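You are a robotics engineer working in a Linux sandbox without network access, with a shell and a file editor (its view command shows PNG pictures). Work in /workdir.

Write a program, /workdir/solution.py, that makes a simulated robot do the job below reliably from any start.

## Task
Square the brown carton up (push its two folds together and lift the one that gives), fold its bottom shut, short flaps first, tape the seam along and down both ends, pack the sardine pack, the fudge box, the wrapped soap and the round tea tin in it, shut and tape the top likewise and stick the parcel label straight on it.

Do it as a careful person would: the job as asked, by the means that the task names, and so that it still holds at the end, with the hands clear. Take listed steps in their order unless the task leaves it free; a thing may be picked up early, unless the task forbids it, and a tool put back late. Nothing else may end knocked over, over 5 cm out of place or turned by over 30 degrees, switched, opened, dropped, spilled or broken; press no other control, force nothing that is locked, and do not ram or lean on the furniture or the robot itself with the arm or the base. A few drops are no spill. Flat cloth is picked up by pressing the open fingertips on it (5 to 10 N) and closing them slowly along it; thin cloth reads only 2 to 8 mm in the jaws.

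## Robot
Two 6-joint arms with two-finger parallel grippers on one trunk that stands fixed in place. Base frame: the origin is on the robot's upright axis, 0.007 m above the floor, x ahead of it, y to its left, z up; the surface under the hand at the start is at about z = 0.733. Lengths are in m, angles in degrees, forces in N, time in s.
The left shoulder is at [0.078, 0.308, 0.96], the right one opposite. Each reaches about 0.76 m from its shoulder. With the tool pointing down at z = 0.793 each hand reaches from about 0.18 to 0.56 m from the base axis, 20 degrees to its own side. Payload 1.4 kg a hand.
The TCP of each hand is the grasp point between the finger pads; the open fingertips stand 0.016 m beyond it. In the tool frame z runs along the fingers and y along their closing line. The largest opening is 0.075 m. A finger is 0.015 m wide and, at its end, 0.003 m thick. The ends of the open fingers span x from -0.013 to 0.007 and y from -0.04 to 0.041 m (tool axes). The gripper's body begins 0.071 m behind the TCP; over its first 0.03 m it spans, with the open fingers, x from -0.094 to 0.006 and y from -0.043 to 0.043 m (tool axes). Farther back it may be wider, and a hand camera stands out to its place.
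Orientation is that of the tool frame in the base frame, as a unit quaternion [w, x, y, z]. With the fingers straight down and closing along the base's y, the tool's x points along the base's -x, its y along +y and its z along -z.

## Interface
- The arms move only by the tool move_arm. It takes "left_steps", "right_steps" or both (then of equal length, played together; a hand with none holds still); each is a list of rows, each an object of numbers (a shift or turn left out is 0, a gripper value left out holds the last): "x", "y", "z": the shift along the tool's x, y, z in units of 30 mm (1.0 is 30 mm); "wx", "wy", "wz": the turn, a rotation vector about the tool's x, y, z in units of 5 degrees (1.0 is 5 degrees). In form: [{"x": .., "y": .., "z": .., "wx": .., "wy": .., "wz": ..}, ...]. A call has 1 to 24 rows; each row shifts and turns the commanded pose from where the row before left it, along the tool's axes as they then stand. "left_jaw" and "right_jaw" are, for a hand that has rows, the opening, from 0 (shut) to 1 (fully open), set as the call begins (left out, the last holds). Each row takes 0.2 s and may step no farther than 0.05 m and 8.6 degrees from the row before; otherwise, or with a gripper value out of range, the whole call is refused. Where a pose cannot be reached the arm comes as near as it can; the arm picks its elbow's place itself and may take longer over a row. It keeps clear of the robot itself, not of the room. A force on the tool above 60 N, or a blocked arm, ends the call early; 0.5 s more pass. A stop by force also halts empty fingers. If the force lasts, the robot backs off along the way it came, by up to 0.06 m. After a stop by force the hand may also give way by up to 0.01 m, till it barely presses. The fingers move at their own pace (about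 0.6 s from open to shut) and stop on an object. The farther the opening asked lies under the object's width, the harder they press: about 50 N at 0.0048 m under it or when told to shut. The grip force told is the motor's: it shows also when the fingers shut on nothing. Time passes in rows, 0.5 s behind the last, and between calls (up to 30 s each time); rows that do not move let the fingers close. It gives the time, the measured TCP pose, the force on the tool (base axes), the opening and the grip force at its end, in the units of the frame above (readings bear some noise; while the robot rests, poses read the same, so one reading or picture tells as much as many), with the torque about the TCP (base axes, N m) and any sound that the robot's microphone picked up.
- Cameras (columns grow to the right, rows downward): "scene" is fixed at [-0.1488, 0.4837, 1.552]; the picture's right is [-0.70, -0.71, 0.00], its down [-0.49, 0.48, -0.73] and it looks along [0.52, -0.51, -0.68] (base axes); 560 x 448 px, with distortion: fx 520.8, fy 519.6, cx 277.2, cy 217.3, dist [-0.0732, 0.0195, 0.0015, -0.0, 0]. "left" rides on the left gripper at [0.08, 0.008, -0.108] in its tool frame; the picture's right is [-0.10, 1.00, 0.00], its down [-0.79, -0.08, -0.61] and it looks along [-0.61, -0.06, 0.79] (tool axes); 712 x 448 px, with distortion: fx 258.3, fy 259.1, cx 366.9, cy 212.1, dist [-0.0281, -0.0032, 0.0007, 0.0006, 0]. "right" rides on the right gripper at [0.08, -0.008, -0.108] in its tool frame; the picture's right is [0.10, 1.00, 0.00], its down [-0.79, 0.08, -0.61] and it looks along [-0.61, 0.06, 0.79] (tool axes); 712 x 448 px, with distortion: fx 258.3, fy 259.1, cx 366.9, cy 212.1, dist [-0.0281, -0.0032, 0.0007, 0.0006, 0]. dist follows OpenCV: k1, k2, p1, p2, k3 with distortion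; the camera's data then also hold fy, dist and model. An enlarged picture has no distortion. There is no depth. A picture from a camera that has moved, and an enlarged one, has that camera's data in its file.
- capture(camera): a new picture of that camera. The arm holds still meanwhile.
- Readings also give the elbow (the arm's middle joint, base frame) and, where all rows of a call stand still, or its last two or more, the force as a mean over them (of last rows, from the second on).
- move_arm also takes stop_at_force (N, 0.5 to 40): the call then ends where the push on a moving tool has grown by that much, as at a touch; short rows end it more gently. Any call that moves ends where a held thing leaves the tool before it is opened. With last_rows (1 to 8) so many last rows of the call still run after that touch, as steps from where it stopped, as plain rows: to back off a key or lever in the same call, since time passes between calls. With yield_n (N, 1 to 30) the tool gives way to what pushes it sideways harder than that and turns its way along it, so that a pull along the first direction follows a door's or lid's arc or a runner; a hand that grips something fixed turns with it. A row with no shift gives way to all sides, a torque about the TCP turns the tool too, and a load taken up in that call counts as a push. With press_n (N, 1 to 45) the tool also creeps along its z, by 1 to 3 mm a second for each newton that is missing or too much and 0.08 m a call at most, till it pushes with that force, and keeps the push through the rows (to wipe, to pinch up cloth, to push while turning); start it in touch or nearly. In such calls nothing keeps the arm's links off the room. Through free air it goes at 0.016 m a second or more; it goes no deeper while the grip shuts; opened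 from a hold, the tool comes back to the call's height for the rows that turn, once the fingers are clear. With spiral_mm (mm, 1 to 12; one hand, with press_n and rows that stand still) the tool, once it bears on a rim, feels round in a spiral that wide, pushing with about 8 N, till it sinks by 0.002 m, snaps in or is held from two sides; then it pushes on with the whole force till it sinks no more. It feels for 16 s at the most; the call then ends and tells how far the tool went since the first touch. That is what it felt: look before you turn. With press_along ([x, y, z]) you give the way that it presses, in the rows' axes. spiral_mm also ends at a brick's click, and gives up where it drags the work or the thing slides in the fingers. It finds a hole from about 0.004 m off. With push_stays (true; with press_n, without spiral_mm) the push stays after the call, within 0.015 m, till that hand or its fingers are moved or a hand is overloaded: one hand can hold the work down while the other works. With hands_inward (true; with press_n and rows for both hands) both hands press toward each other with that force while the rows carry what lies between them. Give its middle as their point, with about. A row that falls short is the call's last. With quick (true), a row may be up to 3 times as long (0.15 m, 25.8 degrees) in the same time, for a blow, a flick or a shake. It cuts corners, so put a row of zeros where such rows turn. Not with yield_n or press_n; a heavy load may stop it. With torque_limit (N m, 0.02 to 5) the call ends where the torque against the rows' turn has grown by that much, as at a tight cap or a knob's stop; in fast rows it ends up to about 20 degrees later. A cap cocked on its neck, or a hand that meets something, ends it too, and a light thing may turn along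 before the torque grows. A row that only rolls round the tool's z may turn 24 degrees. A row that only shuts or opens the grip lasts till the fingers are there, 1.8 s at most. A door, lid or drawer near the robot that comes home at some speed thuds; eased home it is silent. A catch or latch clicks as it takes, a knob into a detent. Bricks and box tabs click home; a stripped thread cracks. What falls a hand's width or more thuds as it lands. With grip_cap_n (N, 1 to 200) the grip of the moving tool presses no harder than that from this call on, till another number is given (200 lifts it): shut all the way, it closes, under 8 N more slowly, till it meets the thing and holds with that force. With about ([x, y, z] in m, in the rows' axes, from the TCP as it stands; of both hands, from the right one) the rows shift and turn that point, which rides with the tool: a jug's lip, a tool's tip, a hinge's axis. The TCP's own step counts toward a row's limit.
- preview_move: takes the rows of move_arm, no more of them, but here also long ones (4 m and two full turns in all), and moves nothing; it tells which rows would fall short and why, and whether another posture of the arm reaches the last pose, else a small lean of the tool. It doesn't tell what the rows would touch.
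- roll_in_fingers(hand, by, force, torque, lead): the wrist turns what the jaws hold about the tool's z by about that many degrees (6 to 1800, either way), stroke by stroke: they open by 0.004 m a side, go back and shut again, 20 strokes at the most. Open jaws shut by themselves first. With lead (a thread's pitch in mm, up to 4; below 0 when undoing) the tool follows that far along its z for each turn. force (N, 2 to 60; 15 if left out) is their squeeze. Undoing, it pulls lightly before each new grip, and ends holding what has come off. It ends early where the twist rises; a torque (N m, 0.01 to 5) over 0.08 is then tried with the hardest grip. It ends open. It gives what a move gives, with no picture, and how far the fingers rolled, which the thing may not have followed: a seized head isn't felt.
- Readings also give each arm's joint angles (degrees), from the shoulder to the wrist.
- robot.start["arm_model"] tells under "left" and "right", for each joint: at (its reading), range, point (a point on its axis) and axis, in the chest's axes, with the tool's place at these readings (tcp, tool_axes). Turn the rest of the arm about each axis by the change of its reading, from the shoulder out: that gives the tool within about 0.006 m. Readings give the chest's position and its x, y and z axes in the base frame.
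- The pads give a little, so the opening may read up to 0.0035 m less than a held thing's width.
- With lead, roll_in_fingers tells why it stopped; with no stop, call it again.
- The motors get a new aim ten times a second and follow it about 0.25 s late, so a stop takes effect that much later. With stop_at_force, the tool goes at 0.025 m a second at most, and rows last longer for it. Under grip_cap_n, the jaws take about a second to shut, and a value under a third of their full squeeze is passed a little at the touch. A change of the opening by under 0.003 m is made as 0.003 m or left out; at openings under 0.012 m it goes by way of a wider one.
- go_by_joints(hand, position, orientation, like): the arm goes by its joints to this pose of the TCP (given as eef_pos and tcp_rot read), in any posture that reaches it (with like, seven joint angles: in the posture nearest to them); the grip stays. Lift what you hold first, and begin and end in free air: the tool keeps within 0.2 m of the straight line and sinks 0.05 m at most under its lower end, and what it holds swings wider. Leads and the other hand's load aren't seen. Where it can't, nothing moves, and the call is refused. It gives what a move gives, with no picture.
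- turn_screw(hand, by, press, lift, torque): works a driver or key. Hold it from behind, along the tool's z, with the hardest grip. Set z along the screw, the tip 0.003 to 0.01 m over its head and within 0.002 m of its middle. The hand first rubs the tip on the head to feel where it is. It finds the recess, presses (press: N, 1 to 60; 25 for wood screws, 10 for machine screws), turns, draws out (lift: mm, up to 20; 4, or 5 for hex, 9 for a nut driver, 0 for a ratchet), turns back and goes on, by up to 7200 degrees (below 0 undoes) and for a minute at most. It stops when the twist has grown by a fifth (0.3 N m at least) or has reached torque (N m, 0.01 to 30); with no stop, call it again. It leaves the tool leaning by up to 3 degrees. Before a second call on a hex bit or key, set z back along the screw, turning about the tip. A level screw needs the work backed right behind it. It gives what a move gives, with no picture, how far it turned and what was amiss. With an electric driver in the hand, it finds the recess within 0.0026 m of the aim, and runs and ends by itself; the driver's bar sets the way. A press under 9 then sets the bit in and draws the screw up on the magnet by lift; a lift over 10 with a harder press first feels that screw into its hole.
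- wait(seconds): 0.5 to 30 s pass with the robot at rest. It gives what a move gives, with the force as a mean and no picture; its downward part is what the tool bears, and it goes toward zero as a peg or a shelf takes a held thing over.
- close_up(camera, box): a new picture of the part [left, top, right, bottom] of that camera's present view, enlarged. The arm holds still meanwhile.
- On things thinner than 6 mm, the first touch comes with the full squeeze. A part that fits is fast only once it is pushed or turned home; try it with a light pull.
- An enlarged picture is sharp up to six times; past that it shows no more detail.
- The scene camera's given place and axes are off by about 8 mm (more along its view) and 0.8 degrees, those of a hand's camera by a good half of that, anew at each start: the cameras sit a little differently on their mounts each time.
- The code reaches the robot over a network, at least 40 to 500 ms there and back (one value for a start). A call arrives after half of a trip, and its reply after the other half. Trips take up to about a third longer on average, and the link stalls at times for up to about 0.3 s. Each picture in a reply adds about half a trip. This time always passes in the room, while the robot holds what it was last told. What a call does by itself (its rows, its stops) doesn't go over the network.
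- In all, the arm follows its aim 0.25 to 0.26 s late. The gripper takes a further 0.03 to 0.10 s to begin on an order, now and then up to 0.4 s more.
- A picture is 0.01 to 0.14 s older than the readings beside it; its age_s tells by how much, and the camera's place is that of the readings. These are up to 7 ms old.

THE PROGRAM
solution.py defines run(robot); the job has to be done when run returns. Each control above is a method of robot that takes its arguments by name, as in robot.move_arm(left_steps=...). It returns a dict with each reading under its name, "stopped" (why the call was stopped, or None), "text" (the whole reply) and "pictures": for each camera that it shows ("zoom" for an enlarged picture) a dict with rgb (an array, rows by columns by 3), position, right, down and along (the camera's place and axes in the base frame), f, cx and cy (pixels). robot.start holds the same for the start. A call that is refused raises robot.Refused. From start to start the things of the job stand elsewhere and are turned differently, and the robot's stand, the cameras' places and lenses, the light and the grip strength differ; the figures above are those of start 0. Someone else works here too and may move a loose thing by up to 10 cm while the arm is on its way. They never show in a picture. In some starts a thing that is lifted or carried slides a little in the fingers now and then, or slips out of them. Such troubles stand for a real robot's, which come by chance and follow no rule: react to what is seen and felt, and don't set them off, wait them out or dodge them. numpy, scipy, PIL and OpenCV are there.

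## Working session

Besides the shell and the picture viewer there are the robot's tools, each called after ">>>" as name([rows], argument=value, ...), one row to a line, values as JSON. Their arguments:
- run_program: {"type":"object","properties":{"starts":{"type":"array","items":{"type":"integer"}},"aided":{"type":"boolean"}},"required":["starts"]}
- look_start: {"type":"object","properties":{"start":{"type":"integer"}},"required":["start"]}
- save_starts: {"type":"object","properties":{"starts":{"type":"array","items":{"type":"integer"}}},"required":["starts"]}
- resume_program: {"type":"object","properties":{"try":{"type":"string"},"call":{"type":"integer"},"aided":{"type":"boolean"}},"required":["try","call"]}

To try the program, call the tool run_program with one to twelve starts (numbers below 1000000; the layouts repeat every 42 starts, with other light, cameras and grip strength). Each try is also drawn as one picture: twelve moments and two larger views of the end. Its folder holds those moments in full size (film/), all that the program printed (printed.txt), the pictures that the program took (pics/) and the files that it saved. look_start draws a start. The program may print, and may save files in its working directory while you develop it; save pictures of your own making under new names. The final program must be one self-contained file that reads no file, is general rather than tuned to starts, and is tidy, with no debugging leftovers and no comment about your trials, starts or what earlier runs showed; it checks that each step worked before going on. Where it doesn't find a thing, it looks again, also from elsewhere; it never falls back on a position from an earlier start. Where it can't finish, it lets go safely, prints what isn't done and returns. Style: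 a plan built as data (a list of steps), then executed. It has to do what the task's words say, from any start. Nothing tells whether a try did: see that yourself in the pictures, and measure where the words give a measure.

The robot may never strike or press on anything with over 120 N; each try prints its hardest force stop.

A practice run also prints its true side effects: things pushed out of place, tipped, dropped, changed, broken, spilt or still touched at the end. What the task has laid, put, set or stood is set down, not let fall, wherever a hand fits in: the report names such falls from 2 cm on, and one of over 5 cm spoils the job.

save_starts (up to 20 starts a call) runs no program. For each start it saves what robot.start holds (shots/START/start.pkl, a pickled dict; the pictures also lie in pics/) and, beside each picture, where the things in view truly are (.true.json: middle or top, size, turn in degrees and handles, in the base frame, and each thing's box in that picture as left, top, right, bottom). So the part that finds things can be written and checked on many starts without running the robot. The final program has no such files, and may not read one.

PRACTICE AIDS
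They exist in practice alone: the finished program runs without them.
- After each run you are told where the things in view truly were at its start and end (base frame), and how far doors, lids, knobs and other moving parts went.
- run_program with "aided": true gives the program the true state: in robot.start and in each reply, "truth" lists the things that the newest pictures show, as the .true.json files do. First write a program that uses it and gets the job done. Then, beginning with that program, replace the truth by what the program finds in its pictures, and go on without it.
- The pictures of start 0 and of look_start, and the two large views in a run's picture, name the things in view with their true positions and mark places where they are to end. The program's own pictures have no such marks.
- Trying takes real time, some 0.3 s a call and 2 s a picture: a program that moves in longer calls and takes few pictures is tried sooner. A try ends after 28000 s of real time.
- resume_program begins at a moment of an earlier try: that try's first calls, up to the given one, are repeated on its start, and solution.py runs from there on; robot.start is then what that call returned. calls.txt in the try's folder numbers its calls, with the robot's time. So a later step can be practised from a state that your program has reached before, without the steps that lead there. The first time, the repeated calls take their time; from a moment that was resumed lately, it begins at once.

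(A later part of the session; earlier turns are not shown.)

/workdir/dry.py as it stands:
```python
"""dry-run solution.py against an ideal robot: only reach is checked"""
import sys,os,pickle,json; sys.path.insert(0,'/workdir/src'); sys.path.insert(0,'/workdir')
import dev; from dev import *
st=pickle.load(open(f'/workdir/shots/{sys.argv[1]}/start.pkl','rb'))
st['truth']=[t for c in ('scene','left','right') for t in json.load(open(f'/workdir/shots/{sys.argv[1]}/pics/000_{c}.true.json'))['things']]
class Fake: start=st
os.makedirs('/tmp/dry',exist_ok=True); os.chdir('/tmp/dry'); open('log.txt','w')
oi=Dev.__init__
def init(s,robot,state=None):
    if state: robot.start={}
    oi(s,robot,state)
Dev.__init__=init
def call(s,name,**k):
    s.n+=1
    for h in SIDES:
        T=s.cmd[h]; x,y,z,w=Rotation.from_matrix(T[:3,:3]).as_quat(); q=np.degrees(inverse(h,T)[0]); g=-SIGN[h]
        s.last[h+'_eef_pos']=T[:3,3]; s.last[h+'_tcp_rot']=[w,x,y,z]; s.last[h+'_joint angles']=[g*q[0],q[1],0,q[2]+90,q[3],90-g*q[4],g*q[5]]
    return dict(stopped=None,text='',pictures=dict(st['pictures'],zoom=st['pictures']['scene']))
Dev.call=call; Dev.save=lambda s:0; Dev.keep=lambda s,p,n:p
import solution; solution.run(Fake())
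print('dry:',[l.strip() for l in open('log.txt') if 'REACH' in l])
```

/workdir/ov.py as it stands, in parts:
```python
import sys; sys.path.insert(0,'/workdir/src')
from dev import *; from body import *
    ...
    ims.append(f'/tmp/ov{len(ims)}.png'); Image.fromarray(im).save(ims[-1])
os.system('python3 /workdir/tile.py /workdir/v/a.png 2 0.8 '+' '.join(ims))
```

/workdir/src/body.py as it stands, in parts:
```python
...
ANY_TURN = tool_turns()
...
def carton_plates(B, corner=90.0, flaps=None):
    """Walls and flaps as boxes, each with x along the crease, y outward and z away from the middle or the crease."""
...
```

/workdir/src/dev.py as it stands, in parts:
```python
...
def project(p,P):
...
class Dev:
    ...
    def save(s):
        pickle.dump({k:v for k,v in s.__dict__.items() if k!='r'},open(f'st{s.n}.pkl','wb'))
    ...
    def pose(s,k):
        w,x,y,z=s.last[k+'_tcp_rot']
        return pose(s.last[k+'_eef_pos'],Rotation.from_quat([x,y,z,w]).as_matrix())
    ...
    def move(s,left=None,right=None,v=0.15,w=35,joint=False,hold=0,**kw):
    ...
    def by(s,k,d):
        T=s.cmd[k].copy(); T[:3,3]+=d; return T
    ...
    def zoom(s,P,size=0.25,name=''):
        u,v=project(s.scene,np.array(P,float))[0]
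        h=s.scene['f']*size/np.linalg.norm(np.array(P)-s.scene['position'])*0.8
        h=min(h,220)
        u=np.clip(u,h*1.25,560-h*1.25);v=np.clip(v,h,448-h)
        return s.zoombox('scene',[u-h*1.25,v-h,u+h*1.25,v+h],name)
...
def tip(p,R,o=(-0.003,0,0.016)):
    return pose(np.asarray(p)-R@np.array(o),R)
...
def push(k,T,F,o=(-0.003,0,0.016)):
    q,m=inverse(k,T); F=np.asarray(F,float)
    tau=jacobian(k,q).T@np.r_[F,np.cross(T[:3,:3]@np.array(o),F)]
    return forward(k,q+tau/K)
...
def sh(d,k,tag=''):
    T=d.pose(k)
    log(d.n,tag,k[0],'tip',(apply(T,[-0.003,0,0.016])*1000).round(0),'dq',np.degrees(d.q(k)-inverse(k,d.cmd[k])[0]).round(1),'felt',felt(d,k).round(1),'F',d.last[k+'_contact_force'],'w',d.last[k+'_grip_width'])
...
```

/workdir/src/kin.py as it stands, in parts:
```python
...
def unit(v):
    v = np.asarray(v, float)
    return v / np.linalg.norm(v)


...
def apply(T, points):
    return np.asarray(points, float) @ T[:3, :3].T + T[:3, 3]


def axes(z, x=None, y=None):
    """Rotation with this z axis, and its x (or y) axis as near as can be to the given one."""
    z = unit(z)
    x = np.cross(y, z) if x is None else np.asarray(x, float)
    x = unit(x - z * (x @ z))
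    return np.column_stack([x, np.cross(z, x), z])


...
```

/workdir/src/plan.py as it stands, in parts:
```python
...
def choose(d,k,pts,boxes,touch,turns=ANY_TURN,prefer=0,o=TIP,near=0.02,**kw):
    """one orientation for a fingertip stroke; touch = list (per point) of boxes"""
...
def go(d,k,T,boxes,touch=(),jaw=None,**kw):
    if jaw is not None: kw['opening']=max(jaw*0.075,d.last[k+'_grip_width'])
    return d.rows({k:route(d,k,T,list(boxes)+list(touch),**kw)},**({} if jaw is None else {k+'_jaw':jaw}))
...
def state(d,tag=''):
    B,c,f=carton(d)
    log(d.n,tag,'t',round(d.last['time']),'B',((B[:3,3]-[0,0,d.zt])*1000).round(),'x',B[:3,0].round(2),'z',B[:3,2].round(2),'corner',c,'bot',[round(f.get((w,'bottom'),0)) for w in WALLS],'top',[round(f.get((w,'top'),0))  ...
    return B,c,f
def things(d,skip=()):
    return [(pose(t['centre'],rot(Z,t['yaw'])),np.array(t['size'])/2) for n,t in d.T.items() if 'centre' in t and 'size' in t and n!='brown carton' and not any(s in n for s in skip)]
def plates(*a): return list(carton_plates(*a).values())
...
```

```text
truly, at the start (base frame, m): brown carton middle [0.308, -0.283, 0.743], turned -82.0 degrees; sardine pack middle [0.36, 0.131, 0.754], turned 136.0 degrees; brown carton inside top [0.264, -0.289, 0.83], turned -82.0 degrees; fudge box middle [0.373, -0.08, 0.759], turned -121.0 degrees; wrapped soap middle [0.287, -0.016, 0.755], turned 72.0 degrees; round tea tin middle [0.508, 0.089, 0.76], turned -80.0 degrees; parcel label middle [0.537, -0.078, 0.816], turned -112.0 degrees; brown carton left bottom flap middle [0.214, -0.26, 0.75], turned to 0.0 degrees (shut 90.0, open 0.0); brown carton front bottom flap middle [0.215, -0.295, 0.743], turned to 0.0 degrees (shut 90.0, open 0.0); brown carton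 left wall middle [0.303, -0.248, 0.75], turned to 2.0 degrees (shut 90.0, open 0.0); brown carton back bottom flap middle [0.238, -0.464, 0.753], turned to 0.0 degrees (shut 90.0, open 0.0); brown carton left top flap middle [0.392, -0.236, 0.75], turned to 0.0 degrees (shut 90.0, open 0.0); brown carton back wall middle [0.331, -0.451, 0.753], turned to 178.0 degrees (shut 90.0, open 0.0); brown carton front top flap middle [0.401, -0.27, 0.743], turned to 0.0 degrees (shut 90.0, open 0.0); brown carton right bottom flap middle [0.247, -0.498, 0.746], turned to -0.0 degrees (shut 90.0, open 0.0); brown carton right wall middle [0.336, -0.486, 0.746], turned to 2.0 degrees (shut 90.0, open 0.0)
truly, at the end (base frame, m): brown carton middle [0.308, -0.283, 0.743], turned -82.0 degrees; sardine pack middle [0.36, 0.131, 0.754], turned 136.0 degrees; brown carton inside top [0.264, -0.289, 0.83], turned -82.0 degrees; fudge box middle [0.373, -0.08, 0.759], turned -121.0 degrees; wrapped soap middle [0.287, -0.016, 0.755], turned 72.0 degrees; round tea tin middle [0.508, 0.089, 0.76], turned -80.0 degrees; parcel label middle [0.537, -0.078, 0.816], turned -112.0 degrees; brown carton back bottom flap middle [0.238, -0.464, 0.753], turned to 0.0 degrees (shut 90.0, open 0.0); brown carton right bottom flap middle [0.247, -0.498, 0.746], turned to -0.0 degrees (shut 90.0, open 0.0); label feeder middle [0.561, -0.087, 0.779], turned -112.0 degrees; brown carton left wall middle [0.303, -0.248, 0.75], turned to 2.0 degrees (shut 90.0, open 0.0); brown carton left top flap middle [0.392, -0.236, 0.75], turned to 0.0 degrees (shut 90.0, open 0.0); brown carton front bottom flap middle [0.215, -0.295, 0.743], turned to 0.0 degrees (shut 90.0, open 0.0); brown carton left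 bottom flap middle [0.214, -0.26, 0.75], turned to 0.0 degrees (shut 90.0, open 0.0)
truly, parts that move: brown carton left bottom flap turns from 90 (shut) to 0 (open) degrees: 0 at the start, 0 to 0 on the way, 0 at the end; brown carton front bottom flap turns from 90 (shut) to 0 (open) degrees: 0 at the start, 0 to 0 on the way, 0 at the end; brown carton left wall turns from 90 (shut) to 0 (open) degrees: 2 at the start, 2 to 2 on the way, 2 at the end; brown carton back bottom flap turns from 90 (shut) to 0 (open) degrees: 0 at the start, 0 to 0 on the way, 0 at the end; brown carton left top flap turns from 90 (shut) to 0 (open) degrees: 0 at the start, 0 to 0 on the way, 0 at the end; brown carton back wall turns from 90 (shut) to 0 (open) degrees: 178 at the start, 178 to 178 on the way, 178 at the end; brown carton front top flap turns from 90 (shut) to 0 (open) degrees: 0 at the start, 0 to 0 on the way, 0 at the end; brown carton right bottom flap turns from 90 (shut) to 0 (open) degrees: -0 at the start, -0 to -0 on the way, -0 at the end

start 5: the program ran to its end; ended at 22 s after 11 calls; force stops 0; side effects: none; picture: runs/022_start5/film.png
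truly, at the start (base frame, m): brown carton middle [0.559, -0.234, 0.747], turned -107.0 degrees; sardine pack middle [0.446, 0.19, 0.76], turned -41.0 degrees; brown carton inside top [0.516, -0.221, 0.834], turned -107.0 degrees; fudge box middle [0.443, 0.029, 0.763], turned -14.0 degrees; wrapped soap middle [0.576, 0.091, 0.76], turned 36.0 degrees; round tea tin middle [0.576, -0.055, 0.765], turned -117.0 degrees; parcel label middle [0.689, -0.034, 0.821], turned -107.0 degrees; brown carton front bottom flap middle [0.469, -0.206, 0.747], turned to 0.0 degrees (shut 90.0, open 0.0); brown carton left bottom flap middle [0.483, -0.174, 0.754], turned to 0.0 degrees (shut 90.0, open 0.0); brown carton back bottom flap middle [0.42, -0.369, 0.757], turned to 0.0 degrees (shut 90.0, open 0.0); brown carton left wall middle [0.569, -0.2, 0.754], turned to 2.0 degrees (shut 90.0, open 0.0); brown carton back wall middle [0.509, -0.396, 0.757], turned to 178.0 degrees (shut 90.0, open 0.0); brown carton left top flap middle [0.655, -0.227, 0.754], turned to 0.0 degrees (shut 90.0, open 0.0); brown carton front top flap middle [0.649, -0.261, 0.747], turned to 0.0 degrees (shut 90.0, open 0.0); brown carton back top flap middle [0.599, -0.424, 0.757], turned to 0.0 degrees (shut 90.0, open 0.0)
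truly, at the end (base frame, m): brown carton middle [0.559, -0.234, 0.747], turned -107.0 degrees; sardine pack middle [0.446, 0.19, 0.76], turned -41.0 degrees; brown carton inside top [0.516, -0.221, 0.834], turned -107.0 degrees; fudge box middle [0.443, 0.029, 0.763], turned -14.0 degrees; wrapped soap middle [0.576, 0.091, 0.76], turned 36.0 degrees; round tea tin middle [0.576, -0.055, 0.765], turned -117.0 degrees; parcel label middle [0.689, -0.034, 0.821], turned -107.0 degrees; brown carton left bottom flap middle [0.483, -0.174, 0.754], turned to 0.0 degrees (shut 90.0, open 0.0); brown carton front bottom flap middle [0.469, -0.206, 0.747], turned to 0.0 degrees (shut 90.0, open 0.0)
truly, parts that move: brown carton front bottom flap turns from 90 (shut) to 0 (open) degrees: 0 at the start, 0 to 0 on the way, 0 at the end; brown carton left bottom flap turns from 90 (shut) to 0 (open) degrees: 0 at the start, 0 to 0 on the way, 0 at the end; brown carton back bottom flap turns from 90 (shut) to 0 (open) degrees: 0 at the start, 0 to 0 on the way, 0 at the end; brown carton left wall turns from 90 (shut) to 0 (open) degrees: 2 at the start, 2 to 2 on the way, 2 at the end; brown carton back wall turns from 90 (shut) to 0 (open) degrees: 178 at the start, 178 to 178 on the way, 178 at the end; brown carton left top flap turns from 90 (shut) to 0 (open) degrees: 0 at the start, 0 to 0 on the way, 0 at the end; brown carton front top flap turns from 90 (shut) to 0 (open) degrees: 0 at the start, 0 to 0 on the way, 0 at the end; brown carton back top flap turns from 90 (shut) to 0 (open) degrees: 0 at the start, 0 to 0 on the way, 0 at the end

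start 6: the program ran to its end; ended at 21 s after 11 calls; force stops 0; side effects: none; picture: runs/022_start6/film.png
truly, at the start (base frame, m): brown carton middle [0.413, -0.276, 0.75], turned -107.0 degrees; sardine pack middle [0.362, 0.154, 0.761], turned -134.0 degrees; brown carton inside top [0.37, -0.263, 0.837], turned -107.0 degrees; fudge box middle [0.269, 0.027, 0.765], turned 44.0 degrees; wrapped soap middle [0.384, -0.047, 0.762], turned 175.0 degrees; round tea tin middle [0.589, 0.156, 0.768], turned 154.0 degrees; parcel label middle [0.556, 0.017, 0.824], turned -100.0 degrees; brown carton front bottom flap middle [0.323, -0.249, 0.75], turned to 0.0 degrees (shut 90.0, open 0.0); brown carton left bottom flap middle [0.337, -0.216, 0.757], turned to 0.0 degrees (shut 90.0, open 0.0); brown carton left wall middle [0.423, -0.243, 0.757], turned to 2.0 degrees (shut 90.0, open 0.0); brown carton back bottom flap middle [0.274, -0.411, 0.76], turned to 0.0 degrees (shut 90.0, open 0.0); brown carton back wall middle [0.364, -0.439, 0.76], turned to 178.0 degrees (shut 90.0, open 0.0); brown carton left top flap middle [0.509, -0.269, 0.757], turned to 0.0 degrees (shut 90.0, open 0.0); brown carton front top flap middle [0.503, -0.303, 0.75], turned to 0.0 degrees (shut 90.0, open 0.0); brown carton back top flap middle [0.453, -0.466, 0.76], turned to 0.0 degrees (shut 90.0, open 0.0); blue tape gun middle [0.504, -0.599, 0.777], turned -7.0 degrees
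truly, at the end (base frame, m): brown carton middle [0.413, -0.276, 0.75], turned -107.0 degrees; sardine pack middle [0.362, 0.154, 0.761], turned -134.0 degrees; brown carton inside top [0.37, -0.263, 0.837], turned -107.0 degrees; fudge box middle [0.269, 0.027, 0.765], turned 44.0 degrees; wrapped soap middle [0.384, -0.047, 0.762], turned 175.0 degrees; round tea tin middle [0.589, 0.156, 0.768], turned 154.0 degrees; parcel label middle [0.556, 0.017, 0.824], turned -100.0 degrees; brown carton left bottom flap middle [0.337, -0.216, 0.757], turned to 0.0 degrees (shut 90.0, open 0.0); label feeder middle [0.582, 0.012, 0.786], turned -100.0 degrees; brown carton back bottom flap middle [0.274, -0.411, 0.76], turned to 0.0 degrees (shut 90.0, open 0.0); brown carton front bottom flap middle [0.323, -0.249, 0.75], turned to 0.0 degrees (shut 90.0, open 0.0); brown carton left wall middle [0.423, -0.243, 0.757], turned to 2.0 degrees (shut 90.0, open 0.0)
truly, parts that move: brown carton front bottom flap turns from 90 (shut) to 0 (open) degrees: 0 at the start, 0 to 0 on the way, 0 at the end; brown carton left bottom flap turns from 90 (shut) to 0 (open) degrees: 0 at the start, 0 to 0 on the way, 0 at the end; brown carton left wall turns from 90 (shut) to 0 (open) degrees: 2 at the start, 2 to 2 on the way, 2 at the end; brown carton back bottom flap turns from 90 (shut) to 0 (open) degrees: 0 at the start, 0 to 0 on the way, 0 at the end; brown carton back wall turns from 90 (shut) to 0 (open) degrees: 178 at the start, 178 to 178 on the way, 178 at the end; brown carton left top flap turns from 90 (shut) to 0 (open) degrees: 0 at the start, 0 to 0 on the way, 0 at the end; brown carton front top flap turns from 90 (shut) to 0 (open) degrees: 0 at the start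, 0 to 0 on the way, 0 at the end; brown carton back top flap turns from 90 (shut) to 0 (open) degrees: 0 at the start, 0 to 0 on the way, 0 at the end

start 7: the program ran to its end; ended at 22 s after 11 calls; force stops 0; side effects: none; picture: runs/022_start7/film.png
truly, at the start (base frame, m): brown carton middle [0.462, -0.329, 0.738], turned -98.0 degrees; sardine pack middle [0.411, 0.12, 0.75], turned 166.0 degrees; brown carton inside top [0.418, -0.323, 0.825], turned -98.0 degrees; fudge box middle [0.409, -0.11, 0.754], turned 57.0 degrees; wrapped soap middle [0.446, 0.002, 0.75], turned -86.0 degrees; round tea tin middle [0.287, -0.148, 0.756], turned -127.0 degrees; parcel label middle [0.557, -0.031, 0.812], turned -104.0 degrees; brown carton left bottom flap middle [0.378, -0.282, 0.745], turned to 0.0 degrees (shut 90.0, open 0.0); brown carton front bottom flap middle [0.369, -0.316, 0.738], turned to 0.0 degrees (shut 90.0, open 0.0); brown carton left wall middle [0.467, -0.294, 0.745], turned to 2.0 degrees (shut 90.0, open 0.0); brown carton back bottom flap middle [0.345, -0.484, 0.748], turned to 0.0 degrees (shut 90.0, open 0.0); brown carton right bottom flap middle [0.344, -0.519, 0.741], turned to -0.0 degrees (shut 90.0, open 0.0); brown carton left top flap middle [0.556, -0.307, 0.745], turned to 0.0 degrees (shut 90.0, open 0.0); brown carton back wall middle [0.438, -0.497, 0.748], turned to 178.0 degrees (shut 90.0, open 0.0); brown carton front top flap middle [0.555, -0.343, 0.738], turned to 0.0 degrees (shut 90.0, open 0.0); brown carton back top flap middle [0.531, -0.511, 0.748], turned to 0.0 degrees (shut 90.0, open 0.0)
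truly, at the end (base frame, m): brown carton middle [0.462, -0.329, 0.738], turned -98.0 degrees; sardine pack middle [0.411, 0.12, 0.75], turned 166.0 degrees; brown carton inside top [0.418, -0.323, 0.825], turned -98.0 degrees; fudge box middle [0.409, -0.11, 0.754], turned 57.0 degrees; wrapped soap middle [0.446, 0.002, 0.75], turned -86.0 degrees; round tea tin middle [0.287, -0.148, 0.756], turned -127.0 degrees; parcel label middle [0.557, -0.031, 0.812], turned -104.0 degrees; label feeder middle [0.583, -0.038, 0.774], turned -104.0 degrees; brown carton left bottom flap middle [0.378, -0.282, 0.745], turned to 0.0 degrees (shut 90.0, open 0.0)
truly, parts that move: brown carton left bottom flap turns from 90 (shut) to 0 (open) degrees: 0 at the start, 0 to 0 on the way, 0 at the end; brown carton front bottom flap turns from 90 (shut) to 0 (open) degrees: 0 at the start, 0 to 0 on the way, 0 at the end; brown carton left wall turns from 90 (shut) to 0 (open) degrees: 2 at the start, 2 to 2 on the way, 2 at the end; brown carton back bottom flap turns from 90 (shut) to 0 (open) degrees: 0 at the start, 0 to 0 on the way, 0 at the end; brown carton right bottom flap turns from 90 (shut) to 0 (open) degrees: -0 at the start, -0 to -0 on the way, -0 at the end; brown carton left top flap turns from 90 (shut) to 0 (open) degrees: 0 at the start, 0 to 0 on the way, 0 at the end; brown carton back wall turns from 90 (shut) to 0 (open) degrees: 178 at the start, 178 to 178 on the way, 178 at the end; brown carton front top flap turns from 90 (shut) to 0 (open) degrees: 0 at the start, 0 to 0 on the way, 0 at the end

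start 8: the program ran to its end; ended at 22 s after 11 calls; force stops 0; side effects: none; picture: runs/022_start8/film.png
truly, at the start (base frame, m): brown carton middle [0.332, -0.209, 0.751], turned -94.0 degrees; sardine pack middle [0.415, 0.174, 0.763], turned -162.0 degrees; brown carton inside top [0.287, -0.206, 0.838], turned -94.0 degrees; fudge box middle [0.313, 0.01, 0.766], turned -29.0 degrees; wrapped soap middle [0.296, 0.199, 0.762], turned 178.0 degrees; round tea tin middle [0.466, -0.063, 0.769], turned 175.0 degrees; parcel label middle [0.476, 0.041, 0.824], turned -94.0 degrees; brown carton left wall middle [0.334, -0.174, 0.758], turned to 2.0 degrees (shut 90.0, open 0.0); brown carton left bottom flap middle [0.245, -0.167, 0.758], turned to 0.0 degrees (shut 90.0, open 0.0); brown carton front bottom flap middle [0.238, -0.202, 0.751], turned to 0.0 degrees (shut 90.0, open 0.0); brown carton left top flap middle [0.424, -0.181, 0.758], turned to 0.0 degrees (shut 90.0, open 0.0); brown carton front top flap middle [0.425, -0.216, 0.751], turned to 0.0 degrees (shut 90.0, open 0.0); brown carton back wall middle [0.319, -0.379, 0.761], turned to 178.0 degrees (shut 90.0, open 0.0); label feeder middle [0.502, 0.039, 0.787], turned -94.0 degrees; brown carton back bottom flap middle [0.225, -0.371, 0.761], turned to 0.0 degrees (shut 90.0, open 0.0); brown carton back top flap middle [0.412, -0.386, 0.761], turned to 0.0 degrees (shut 90.0, open 0.0)
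truly, at the end (base frame, m): brown carton middle [0.332, -0.209, 0.751], turned -94.0 degrees; sardine pack middle [0.415, 0.174, 0.763], turned -162.0 degrees; brown carton inside top [0.287, -0.206, 0.838], turned -94.0 degrees; fudge box middle [0.313, 0.01, 0.766], turned -29.0 degrees; wrapped soap middle [0.296, 0.199, 0.762], turned 178.0 degrees; round tea tin middle [0.466, -0.063, 0.769], turned 175.0 degrees; parcel label middle [0.476, 0.041, 0.824], turned -94.0 degrees; label feeder middle [0.502, 0.039, 0.787], turned -94.0 degrees; brown carton left bottom flap middle [0.245, -0.167, 0.758], turned to 0.0 degrees (shut 90.0, open 0.0); brown carton left wall middle [0.334, -0.174, 0.758], turned to 2.0 degrees (shut 90.0, open 0.0); brown carton right bottom flap middle [0.226, -0.407, 0.754], turned to -0.0 degrees (shut 90.0, open 0.0); brown carton back bottom flap middle [0.225, -0.371, 0.761], turned to 0.0 degrees (shut 90.0, open 0.0); brown carton left top flap middle [0.424, -0.181, 0.758], turned to 0.0 degrees (shut 90.0, open 0.0); brown carton front bottom flap middle [0.238, -0.202, 0.751], turned to 0.0 degrees (shut 90.0, open 0.0); brown carton front top flap middle [0.425, -0.216, 0.751], turned to 0.0 degrees (shut 90.0, open 0.0); brown carton right wall middle [0.316, -0.414, 0.754], turned to 2.0 degrees (shut 90.0, open 0.0)
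truly, parts that move: brown carton left wall turns from 90 (shut) to 0 (open) degrees: 2 at the start, 2 to 2 on the way, 2 at the end; brown carton left bottom flap turns from 90 (shut) to 0 (open) degrees: 0 at the start, 0 to 0 on the way, 0 at the end; brown carton front bottom flap turns from 90 (shut) to 0 (open) degrees: 0 at the start, 0 to 0 on the way, 0 at the end; brown carton left top flap turns from 90 (shut) to 0 (open) degrees: 0 at the start, 0 to 0 on the way, 0 at the end; brown carton front top flap turns from 90 (shut) to 0 (open) degrees: 0 at the start, 0 to 0 on the way, 0 at the end; brown carton back wall turns from 90 (shut) to 0 (open) degrees: 178 at the start, 178 to 178 on the way, 178 at the end; brown carton back bottom flap turns from 90 (shut) to 0 (open) degrees: 0 at the start, 0 to 0 on the way, 0 at the end; brown carton back top flap turns from 90 (shut) to 0 (open) degrees: 0 at the start, 0 to 0 on the way, 0 at the end

start 10: the program ran to its end; ended at 22 s after 11 calls; force stops 0; side effects: none; picture: runs/022_start10/film.png
truly, at the start (base frame, m): brown carton middle [0.467, -0.163, 0.742], turned -55.0 degrees; sardine pack middle [0.395, 0.126, 0.755], turned 79.0 degrees; brown carton inside top [0.43, -0.188, 0.829], turned -55.0 degrees; fudge box middle [0.271, 0.103, 0.758], turned 62.0 degrees; wrapped soap middle [0.321, 0.257, 0.755], turned 180.0 degrees; round tea tin middle [0.405, 0.012, 0.761], turned 96.0 degrees; parcel label middle [0.517, 0.122, 0.816], turned -54.0 degrees; brown carton left bottom flap middle [0.373, -0.186, 0.749], turned to 0.0 degrees (shut 90.0, open 0.0); brown carton front bottom flap middle [0.39, -0.217, 0.742], turned to 0.0 degrees (shut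 90.0, open 0.0); brown carton left wall middle [0.447, -0.134, 0.749], turned to 2.0 degrees (shut 90.0, open 0.0); brown carton left top flap middle [0.52, -0.082, 0.749], turned to 0.0 degrees (shut 90.0, open 0.0); brown carton front top flap middle [0.544, -0.109, 0.742], turned to 0.0 degrees (shut 90.0, open 0.0); brown carton back bottom flap middle [0.488, -0.356, 0.752], turned to 0.0 degrees (shut 90.0, open 0.0); brown carton back wall middle [0.565, -0.302, 0.752], turned to 178.0 degrees (shut 90.0, open 0.0); brown carton right bottom flap middle [0.511, -0.382, 0.745], turned to -0.0 degrees (shut 90.0, open 0.0); brown carton back top flap middle [0.641, -0.248, 0.752], turned to 0.0 degrees (shut 90.0, open 0.0)
truly, at the end (base frame, m): brown carton middle [0.467, -0.163, 0.742], turned -55.0 degrees; sardine pack middle [0.395, 0.126, 0.755], turned 79.0 degrees; brown carton inside top [0.43, -0.188, 0.829], turned -55.0 degrees; fudge box middle [0.271, 0.103, 0.758], turned 62.0 degrees; wrapped soap middle [0.321, 0.257, 0.755], turned 180.0 degrees; round tea tin middle [0.405, 0.012, 0.761], turned 96.0 degrees; parcel label middle [0.517, 0.122, 0.816], turned -54.0 degrees; brown carton left wall middle [0.447, -0.134, 0.749], turned to 2.0 degrees (shut 90.0, open 0.0); brown carton left bottom flap middle [0.373, -0.186, 0.749], turned to 0.0 degrees (shut 90.0, open 0.0); label feeder middle [0.538, 0.138, 0.778], turned -54.0 degrees; brown carton left top flap middle [0.52, -0.082, 0.749], turned to 0.0 degrees (shut 90.0, open 0.0); brown carton front bottom flap middle [0.39, -0.217, 0.742], turned to 0.0 degrees (shut 90.0, open 0.0); brown carton front top flap middle [0.544, -0.109, 0.742], turned to 0.0 degrees (shut 90.0,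 open 0.0)
truly, parts that move: brown carton left bottom flap turns from 90 (shut) to 0 (open) degrees: 0 at the start, 0 to 0 on the way, 0 at the end; brown carton front bottom flap turns from 90 (shut) to 0 (open) degrees: 0 at the start, 0 to 0 on the way, 0 at the end; brown carton left wall turns from 90 (shut) to 0 (open) degrees: 2 at the start, 2 to 2 on the way, 2 at the end; brown carton left top flap turns from 90 (shut) to 0 (open) degrees: 0 at the start, 0 to 0 on the way, 0 at the end; brown carton front top flap turns from 90 (shut) to 0 (open) degrees: 0 at the start, 0 to 0 on the way, 0 at the end; brown carton back bottom flap turns from 90 (shut) to 0 (open) degrees: 0 at the start, 0 to 0 on the way, 0 at the end; brown carton back wall turns from 90 (shut) to 0 (open) degrees: 178 at the start, 178 to 178 on the way, 178 at the end; brown carton right bottom flap turns from 90 (shut) to 0 (open) degrees: -0 at the start, -0 to -0 on the way, -0 at the end

start 11: the program ran to its end; ended at 23 s after 11 calls; force stops 0; side effects: none; picture: runs/022_start11/film.png
truly, at the start (base frame, m): sardine pack middle [0.382, 0.255, 0.746], turned -39.0 degrees; brown carton inside top [0.455, -0.103, 0.82], turned -84.0 degrees; fudge box middle [0.406, 0.13, 0.75], turned -41.0 degrees; wrapped soap middle [0.509, 0.232, 0.745], turned 94.0 degrees; round tea tin middle [0.312, 0.078, 0.751], turned 33.0 degrees; parcel label middle [0.598, 0.173, 0.807], turned -84.0 degrees; brown carton left bottom flap middle [0.406, -0.072, 0.741], turned to 0.0 degrees (shut 90.0, open 0.0); brown carton front bottom flap middle [0.406, -0.108, 0.734], turned to 0.0 degrees (shut 90.0, open 0.0); brown carton left wall middle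 [0.496, -0.063, 0.741], turned to 2.0 degrees (shut 90.0, open 0.0); brown carton back bottom flap middle [0.423, -0.277, 0.744], turned to 0.0 degrees (shut 90.0, open 0.0); brown carton right bottom flap middle [0.43, -0.311, 0.737], turned to -0.0 degrees (shut 90.0, open 0.0); brown carton back wall middle [0.516, -0.267, 0.744], turned to 178.0 degrees (shut 90.0, open 0.0); brown carton left top flap middle [0.585, -0.054, 0.741], turned to 0.0 degrees (shut 90.0, open 0.0); brown carton front top flap middle [0.592, -0.089, 0.734], turned to 0.0 degrees (shut 90.0, open 0.0); brown carton right wall middle [0.519, -0.303, 0.737], turned to 2.0 degrees (shut 90.0, open 0.0); label feeder middle [0.624, 0.175, 0.769], turned -84.0 degrees
truly, at the end (base frame, m): sardine pack middle [0.382, 0.255, 0.746], turned -39.0 degrees; brown carton inside top [0.455, -0.103, 0.82], turned -84.0 degrees; fudge box middle [0.406, 0.13, 0.75], turned -41.0 degrees; wrapped soap middle [0.509, 0.232, 0.745], turned 94.0 degrees; round tea tin middle [0.312, 0.078, 0.751], turned 33.0 degrees; parcel label middle [0.598, 0.173, 0.807], turned -84.0 degrees; brown carton left bottom flap middle [0.406, -0.072, 0.741], turned to 0.0 degrees (shut 90.0, open 0.0); brown carton front bottom flap middle [0.406, -0.108, 0.734], turned to 0.0 degrees (shut 90.0, open 0.0); brown carton left wall middle [0.496, -0.063, 0.741], turned to 2.0 degrees (shut 90.0, open 0.0); brown carton left top flap middle [0.585, -0.054, 0.741], turned to 0.0 degrees (shut 90.0, open 0.0)
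truly, parts that move: brown carton left bottom flap turns from 90 (shut) to 0 (open) degrees: 0 at the start, 0 to 0 on the way, 0 at the end; brown carton front bottom flap turns from 90 (shut) to 0 (open) degrees: 0 at the start, 0 to 0 on the way, 0 at the end; brown carton left wall turns from 90 (shut) to 0 (open) degrees: 2 at the start, 2 to 2 on the way, 2 at the end; brown carton back bottom flap turns from 90 (shut) to 0 (open) degrees: 0 at the start, 0 to 0 on the way, 0 at the end; brown carton right bottom flap turns from 90 (shut) to 0 (open) degrees: -0 at the start, -0 to -0 on the way, -0 at the end; brown carton back wall turns from 90 (shut) to 0 (open) degrees: 178 at the start, 178 to 178 on the way, 178 at the end; brown carton left top flap turns from 90 (shut) to 0 (open) degrees: 0 at the start, 0 to 0 on the way, 0 at the end; brown carton front top flap turns from 90 (shut) to 0 (open) degrees: 0 at the start, 0 to 0 on the way, 0 at the end

start 16: the program ran to its end; ended at 21 s after 11 calls; force stops 0; side effects: none; picture: runs/022_start16/film.png
truly, at the start (base frame, m): brown carton middle [0.51, -0.19, 0.737], turned -122.0 degrees; sardine pack middle [0.457, 0.212, 0.749], turned 99.0 degrees; brown carton inside top [0.472, -0.166, 0.823], turned -122.0 degrees; fudge box middle [0.393, 0.086, 0.754], turned 1.0 degrees; wrapped soap middle [0.565, 0.269, 0.749], turned -67.0 degrees; round tea tin middle [0.524, 0.028, 0.754], turned 166.0 degrees; parcel label middle [0.653, 0.109, 0.81], turned -82.0 degrees; brown carton back bottom flap middle [0.341, -0.285, 0.746], turned to 0.0 degrees (shut 90.0, open 0.0); brown carton right bottom flap middle [0.325, -0.317, 0.74], turned to -0.0 degrees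 (shut 90.0, open 0.0); brown carton front bottom flap middle [0.43, -0.14, 0.737], turned to 0.0 degrees (shut 90.0, open 0.0); brown carton left bottom flap middle [0.451, -0.113, 0.744], turned to 0.0 degrees (shut 90.0, open 0.0); brown carton back wall middle [0.42, -0.334, 0.746], turned to 178.0 degrees (shut 90.0, open 0.0); brown carton left wall middle [0.528, -0.16, 0.744], turned to 2.0 degrees (shut 90.0, open 0.0); brown carton back top flap middle [0.5, -0.383, 0.746], turned to 0.0 degrees (shut 90.0, open 0.0); brown carton front top flap middle [0.589, -0.239, 0.737], turned to 0.0 degrees (shut 90.0, open 0.0); brown carton left top flap middle [0.605, -0.207, 0.744], turned to 0.0 degrees (shut 90.0, open 0.0)
truly, at the end (base frame, m): brown carton middle [0.51, -0.19, 0.737], turned -122.0 degrees; sardine pack middle [0.457, 0.212, 0.749], turned 99.0 degrees; brown carton inside top [0.472, -0.166, 0.823], turned -122.0 degrees; fudge box middle [0.393, 0.086, 0.754], turned 1.0 degrees; wrapped soap middle [0.565, 0.269, 0.749], turned -67.0 degrees; round tea tin middle [0.524, 0.028, 0.754], turned 166.0 degrees; parcel label middle [0.653, 0.109, 0.81], turned -82.0 degrees; brown carton left bottom flap middle [0.451, -0.113, 0.744], turned to 0.0 degrees (shut 90.0, open 0.0); brown carton front bottom flap middle [0.43, -0.14, 0.737], turned to 0.0 degrees (shut 90.0, open 0.0); brown carton left wall middle [0.528, -0.16, 0.744], turned to 2.0 degrees (shut 90.0, open 0.0)
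truly, parts that move: brown carton back bottom flap turns from 90 (shut) to 0 (open) degrees: 0 at the start, 0 to 0 on the way, 0 at the end; brown carton right bottom flap turns from 90 (shut) to 0 (open) degrees: -0 at the start, -0 to -0 on the way, -0 at the end; brown carton front bottom flap turns from 90 (shut) to 0 (open) degrees: 0 at the start, 0 to 0 on the way, 0 at the end; brown carton left bottom flap turns from 90 (shut) to 0 (open) degrees: 0 at the start, 0 to 0 on the way, 0 at the end; brown carton back wall turns from 90 (shut) to 0 (open) degrees: 178 at the start, 178 to 178 on the way, 178 at the end; brown carton left wall turns from 90 (shut) to 0 (open) degrees: 2 at the start, 2 to 2 on the way, 2 at the end; brown carton back top flap turns from 90 (shut) to 0 (open) degrees: 0 at the start, 0 to 0 on the way, 0 at the end; brown carton front top flap turns from 90 (shut) to 0 (open) degrees: 0 at the start, 0 to 0 on the way, 0 at the end

start 18: the program ran to its end; ended at 27 s after 11 calls; force stops 0; side effects: none; picture: runs/022_start18/film.png
truly, at the start (base frame, m): brown carton middle [0.338, -0.18, 0.751], turned -62.0 degrees; sardine pack middle [0.231, 0.266, 0.763], turned -86.0 degrees; brown carton inside top [0.298, -0.201, 0.838], turned -62.0 degrees; fudge box middle [0.352, 0.163, 0.766], turned -98.0 degrees; wrapped soap middle [0.227, -0.002, 0.764], turned 105.0 degrees; round tea tin middle [0.312, 0.02, 0.768], turned 176.0 degrees; parcel label middle [0.485, 0.069, 0.824], turned -88.0 degrees; brown carton left wall middle [0.322, -0.149, 0.758], turned to 2.0 degrees (shut 90.0, open 0.0); brown carton left bottom flap middle [0.242, -0.191, 0.758], turned to 0.0 degrees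 (shut 90.0, open 0.0); brown carton front bottom flap middle [0.255, -0.224, 0.751], turned to 0.0 degrees (shut 90.0, open 0.0); brown carton left top flap middle [0.401, -0.107, 0.758], turned to 0.0 degrees (shut 90.0, open 0.0); brown carton front top flap middle [0.421, -0.137, 0.751], turned to 0.0 degrees (shut 90.0, open 0.0); brown carton back wall middle [0.417, -0.331, 0.761], turned to 178.0 degrees (shut 90.0, open 0.0); brown carton back bottom flap middle [0.333, -0.374, 0.761], turned to 0.0 degrees (shut 90.0, open 0.0); brown carton back top flap middle [0.5, -0.287, 0.761], turned to 0.0 degrees (shut 90.0, open 0.0); brown carton right bottom flap middle [0.353, -0.404, 0.754], turned to -0.0 degrees (shut 90.0, open 0.0)
truly, at the end (base frame, m): brown carton middle [0.338, -0.18, 0.751], turned -62.0 degrees; sardine pack middle [0.231, 0.266, 0.763], turned -86.0 degrees; brown carton inside top [0.298, -0.201, 0.838], turned -62.0 degrees; fudge box middle [0.352, 0.163, 0.766], turned -98.0 degrees; wrapped soap middle [0.227, -0.002, 0.764], turned 105.0 degrees; round tea tin middle [0.312, 0.02, 0.768], turned 176.0 degrees; parcel label middle [0.485, 0.069, 0.824], turned -88.0 degrees; brown carton left top flap middle [0.401, -0.107, 0.758], turned to 0.0 degrees (shut 90.0, open 0.0); brown carton left wall middle [0.322, -0.149, 0.758], turned to 2.0 degrees (shut 90.0, open 0.0); label feeder middle [0.511, 0.07, 0.787], turned -88.0 degrees; brown carton front top flap middle [0.421, -0.137, 0.751], turned to 0.0 degrees (shut 90.0, open 0.0); brown carton left bottom flap middle [0.242, -0.191, 0.758], turned to 0.0 degrees (shut 90.0, open 0.0); brown carton front bottom flap middle [0.255, -0.224, 0.751], turned to 0.0 degrees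 (shut 90.0, open 0.0)
truly, parts that move: brown carton left wall turns from 90 (shut) to 0 (open) degrees: 2 at the start, 2 to 2 on the way, 2 at the end; brown carton left bottom flap turns from 90 (shut) to 0 (open) degrees: 0 at the start, 0 to 0 on the way, 0 at the end; brown carton front bottom flap turns from 90 (shut) to 0 (open) degrees: 0 at the start, 0 to 0 on the way, 0 at the end; brown carton left top flap turns from 90 (shut) to 0 (open) degrees: 0 at the start, 0 to 0 on the way, 0 at the end; brown carton front top flap turns from 90 (shut) to 0 (open) degrees: 0 at the start, 0 to 0 on the way, 0 at the end; brown carton back wall turns from 90 (shut) to 0 (open) degrees: 178 at the start, 178 to 178 on the way, 178 at the end; brown carton back bottom flap turns from 90 (shut) to 0 (open) degrees: 0 at the start, 0 to 0 on the way, 0 at the end; brown carton back top flap turns from 90 (shut) to 0 (open) degrees: 0 at the start, 0 to 0 on the way, 0 at the end
```

```bash
cd /workdir
cat > /tmp/a.py <<'E'
import sys; sys.path.insert(0,'/workdir/src')
from plan import *
import cv2,glob
ims=[]
for s in (0,1,2,3,5,6,7,8,10,11,16,18):
    T=pickle.load(open(f'/workdir/runs/022_start{s}/st11.pkl','rb'))['T']
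    p=pickle.load(open(glob.glob(f'/workdir/runs/022_start{s}/s0*scene.pkl')[0],'rb'))['pic']; zt=T['fudge box']['foot_top_z'][0]
    k=280; u,v=np.meshgrid(np.arange(420),np.arange(300)); P=np.c_[1.05-v.ravel()/k,0.55-u.ravel()/k,np.full(u.size,zt)]
    m=project(p,P).reshape(300,420,2).astype(np.float32); im=cv2.remap(p['rgb'],m,None,cv2.INTER_LINEAR); im=(255*(im/255.)**0.7).astype(np.uint8)
    px=lambda P:np.int32(np.c_[(0.55-P[:,1])*k,(1.05-P[:,0])*k])
    for n,t in T.items():
        if 'size' in t and 'centre' in t:
            cv2.polylines(im,[px(apply(pose(t['centre'],rot(Z,t['yaw'])),np.array([[1,1,0],[1,-1,0],[-1,-1,0],[-1,1,0]])*t['size']/2))],True,(255,0,255),1)
    for x in (.2,.4,.6,.8):
        for y in (-.6,-.4,-.2,0,.2,.4): cv2.circle(im,tuple(map(int,px(np.array([[x,y]]))[0])),1+(y==0),(0,255,255),-1)
    cv2.putText(im,str(s),(5,20),0,0.7,(255,255,0),2); ims.append(im)
    print(s,[(n[:9],t['centre'][:2],t['yaw']) for n,t in T.items() if 'size' in t and any(w in n for w in ('leaf','gun','scale','book'))])
Image.fromarray(np.vstack([np.hstack(ims[i:i+4]) for i in (0,4,8)])).save('/workdir/v/a.png')
E
python3 /tmp/a.py
```

```text
0 [('carton le', [0.652, -0.248], -84.0), ('blue tape', [0.487, -0.657], 17.0)]
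1 [('blue tape', [0.295, -0.664], 5.0)]
2 [('blue tape', [0.307, -0.659], -17.0)]
3 [('blue tape', [0.373, -0.786], 9.0)]
5 [('blue tape', [0.368, -0.7], 9.0)]
6 [('blue tape', [0.504, -0.599], -7.0)]
7 [('blue tape', [0.338, -0.741], 7.0)]
8 [('blue tape', [0.316, -0.665], 6.0)]
10 [('blue tape', [0.555, -0.574], 1.0)]
11 [('blue tape', [0.563, -0.55], 16.0)]
16 [('blue tape', [0.436, -0.642], -8.0)]
18 [('blue tape', [0.451, -0.548], -2.0)]
```

View /workdir/v/a.png

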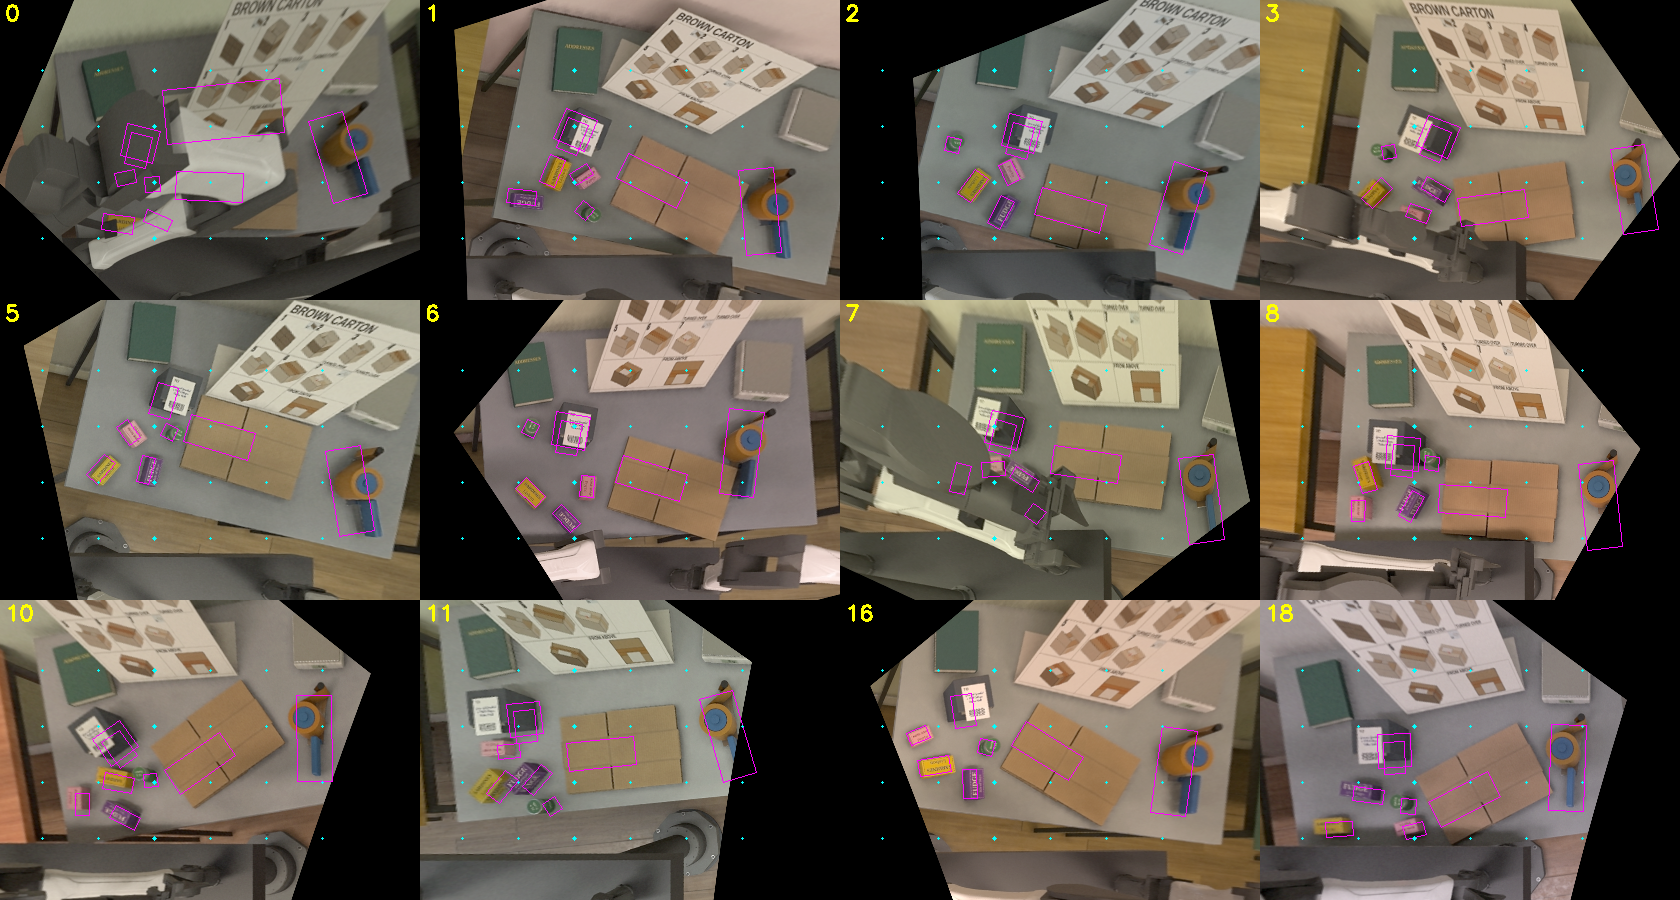

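```bash
cd /workdir
cat > solution.py <<'E'
import sys; sys.path.insert(0,'/workdir/src')
from plan import *
def run(robot):
    d=Dev(robot,'009_start9/st30.pkl'); d.zt=zt=0.74
    B,c,f=state(d); W=things(d)+[(pose([0.74,-0.1,0.87]),(0.097,0.21,0.13))]
    d.move(left=d.by('left',[-0.02,0.09,0.07])); B,c,f=state(d)
    F0=carton_plates(B,c)['front'][0]; ex=unit(B[:3,0]*[1,1,0]); base=np.r_[F0[:2,3],zt+0.004]
    def top(a,u=0.0): return base+ex*(u-0.17*np.cos(np.radians(a)))+Z*(0.004+0.17*np.sin(np.radians(a)))
    def tube(a): return plates(pose((top(a)+base)/2,axes(np.cross(ex,Z),ex)),a)
    R=choose(d,'left',[top(c),top(150)],W,[tube(c),tube(150)],prefer=(1+ANY_TURN[:,2,2])**2*3)
    go(d,'left',tip(top(c)+0.03*Z,R),W,plates(B,c,f)); state(d)
    d.move(left=push('left',tip(top(c),R),-7*Z),v=0.06); state(d)
    d.move(right=d.by('right',[0,-0.12,0.04])); state(d,'right off')
    now=c
    for goal in (140,150,158,165):
        d.move(left=[push('left',tip(top(a),R),-7*Z+ex*(2 if a<120 else 0)) for a in np.linspace(now,goal,6)[:-1]]+[push('left',tip(top(goal),R),-4*Z)],v=0.08); state(d,goal); sh(d,'left')
        d.move(left=[tip(top(a),R) for a in np.linspace(goal,100,5)]+[tip(top(95)+0.03*Z,R)],v=0.08); B,now,f=state(d,'free')
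        d.call('wait',seconds=5); B,now,f=state(d,'free'); d.save()
        if now>86: break
        F0=carton_plates(B,now)['front'][0]; ex=unit(B[:3,0]*[1,1,0]); base=np.r_[F0[:2,3],zt+0.004]
        d.move(left=tip(top(now)+0.02*Z,R))
    d.zoom(B[:3,3],0.3)
E
python3 dry.py 9; grep -E "choose|route" /tmp/dry/log.txt
```

```text
dry: []
   choose left margin 26.0 bad 0.0 z [ 0.24 -0.31 -0.92] x [-0.74  0.55 -0.38] q [-39.  39. -25.  53.  -5.  -3.]
```

>>> resume_program(try="009_start9", call=30, aided=true)

```text
start 9: the program crashed; ended at 66 s after 7 calls; force stops 0; side effects: none; picture: runs/023_start9/film.png
truly, at the start (base frame, m): brown carton middle [0.442, -0.023, 0.742], turned -98.0 degrees; sardine pack middle [0.343, 0.222, 0.754], turned -174.0 degrees; brown carton inside top [0.398, -0.016, 0.829], turned -98.0 degrees; fudge box middle [0.32, 0.341, 0.76], turned 26.0 degrees; wrapped soap middle [0.438, 0.256, 0.755], turned -89.0 degrees; round tea tin middle [0.519, 0.308, 0.76], turned -158.0 degrees; parcel label middle [0.58, 0.167, 0.815], turned -56.0 degrees; brown carton front bottom flap middle [0.349, -0.01, 0.742], turned to 0.0 degrees (shut 90.0, open 0.0); brown carton left bottom flap middle [0.358, 0.025, 0.749], turned to 0.0 degrees (shut 90.0, open 0.0); brown carton back bottom flap middle [0.325, -0.178, 0.752], turned to 0.0 degrees (shut 90.0, open 0.0); brown carton right bottom flap middle [0.324, -0.213, 0.745], turned to -0.0 degrees (shut 90.0, open 0.0); brown carton left wall middle [0.447, 0.012, 0.749], turned to 2.0 degrees (shut 90.0, open 0.0); brown carton back wall middle [0.418, -0.191, 0.752], turned to 178.0 degrees (shut 90.0, open 0.0); brown carton right wall middle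 [0.413, -0.226, 0.745], turned to 2.0 degrees (shut 90.0, open 0.0); label feeder middle [0.601, 0.181, 0.778], turned -56.0 degrees; brown carton front top flap middle [0.535, -0.036, 0.742], turned to 0.0 degrees (shut 90.0, open 0.0)
truly, at the end (base frame, m): brown carton middle [0.435, -0.085, 0.742], turned -98.0 degrees; sardine pack middle [0.343, 0.222, 0.754], turned -174.0 degrees; fudge box middle [0.32, 0.341, 0.76], turned 26.0 degrees; wrapped soap middle [0.438, 0.256, 0.755], turned -89.0 degrees; round tea tin middle [0.519, 0.308, 0.76], turned -158.0 degrees; parcel label middle [0.58, 0.167, 0.815], turned -56.0 degrees; brown carton back wall middle [0.43, -0.116, 0.913], turned to 100.8 degrees (shut 90.0, open 0.0); brown carton back bottom flap middle [0.337, -0.103, 0.913], turned to 0.0 degrees (shut 90.0, open 0.0); brown carton back top flap middle [0.523, -0.13, 0.913], turned to 0.0 degrees (shut 90.0, open 0.0); brown carton right wall middle [0.414, -0.221, 0.827], turned to 79.2 degrees (shut 90.0, open 0.0); brown carton right top flap middle [0.503, -0.234, 0.827], turned to -0.0 degrees (shut 90.0, open 0.0); brown carton left wall middle [0.45, 0.02, 0.828], turned to 79.2 degrees (shut 90.0, open 0.0); brown carton right bottom flap middle [0.326, -0.208, 0.827], turned to -0.0 degrees (shut 90.0, open 0.0); brown carton left bottom flap middle [0.361, 0.033, 0.828], turned to 0.0 degrees (shut 90.0, open 0.0); brown carton left top flap middle [0.539, 0.006, 0.828], turned to 0.9 degrees (shut 90.0, open 0.0); brown carton front bottom flap middle [0.342, -0.071, 0.743], turned to 0.8 degrees (shut 90.0, open 0.0)
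truly, parts that move: brown carton front bottom flap turns from 90 (shut) to 0 (open) degrees: 0 at the start, 0 to 0.8 on the way, 0.8 at the end; brown carton left bottom flap turns from 90 (shut) to 0 (open) degrees: 0 at the start, 0 to 0 on the way, 0 at the end; brown carton back bottom flap turns from 90 (shut) to 0 (open) degrees: 0 at the start, 0 to 0 on the way, 0 at the end; brown carton right bottom flap turns from 90 (shut) to 0 (open) degrees: -0 at the start, -0 to -0 on the way, -0 at the end; brown carton left wall turns from 90 (shut) to 0 (open) degrees: 2 at the start, 2 to 135 on the way, 79.2 at the end; brown carton back wall turns from 90 (shut) to 0 (open) degrees: 178 at the start, 45 to 178 on the way, 100.8 at the end; brown carton right wall turns from 90 (shut) to 0 (open) degrees: 2 at the start, 2 to 135 on the way, 79.2 at the end; brown carton front top flap turns from 90 (shut) to 0 (open) degrees: 0 at the start, 0 to 0.3 on the way, 0.3 at the end
Traceback (most recent call last):
  File "solution.py", line 21, in run
    d.move(left=tip(top(now)+0.02*Z,R))
    ~~~~~~^^^^^^^^^^^^^^^^^^^^^^^^^^^^^
  File "/workdir/src/dev.py", line 88, in move
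    return s.rows(paths,**kw)
           ~~~~~~^^^^^^^^^^^^
  File "/workdir/src/dev.py", line 54, in rows
    if m<-3 and type(s.r).__name__!='Fake': raise SystemError('reach')
                                            ^^^^^^^^^^^^^^^^^^^^^^^^^^
SystemError: reach
```

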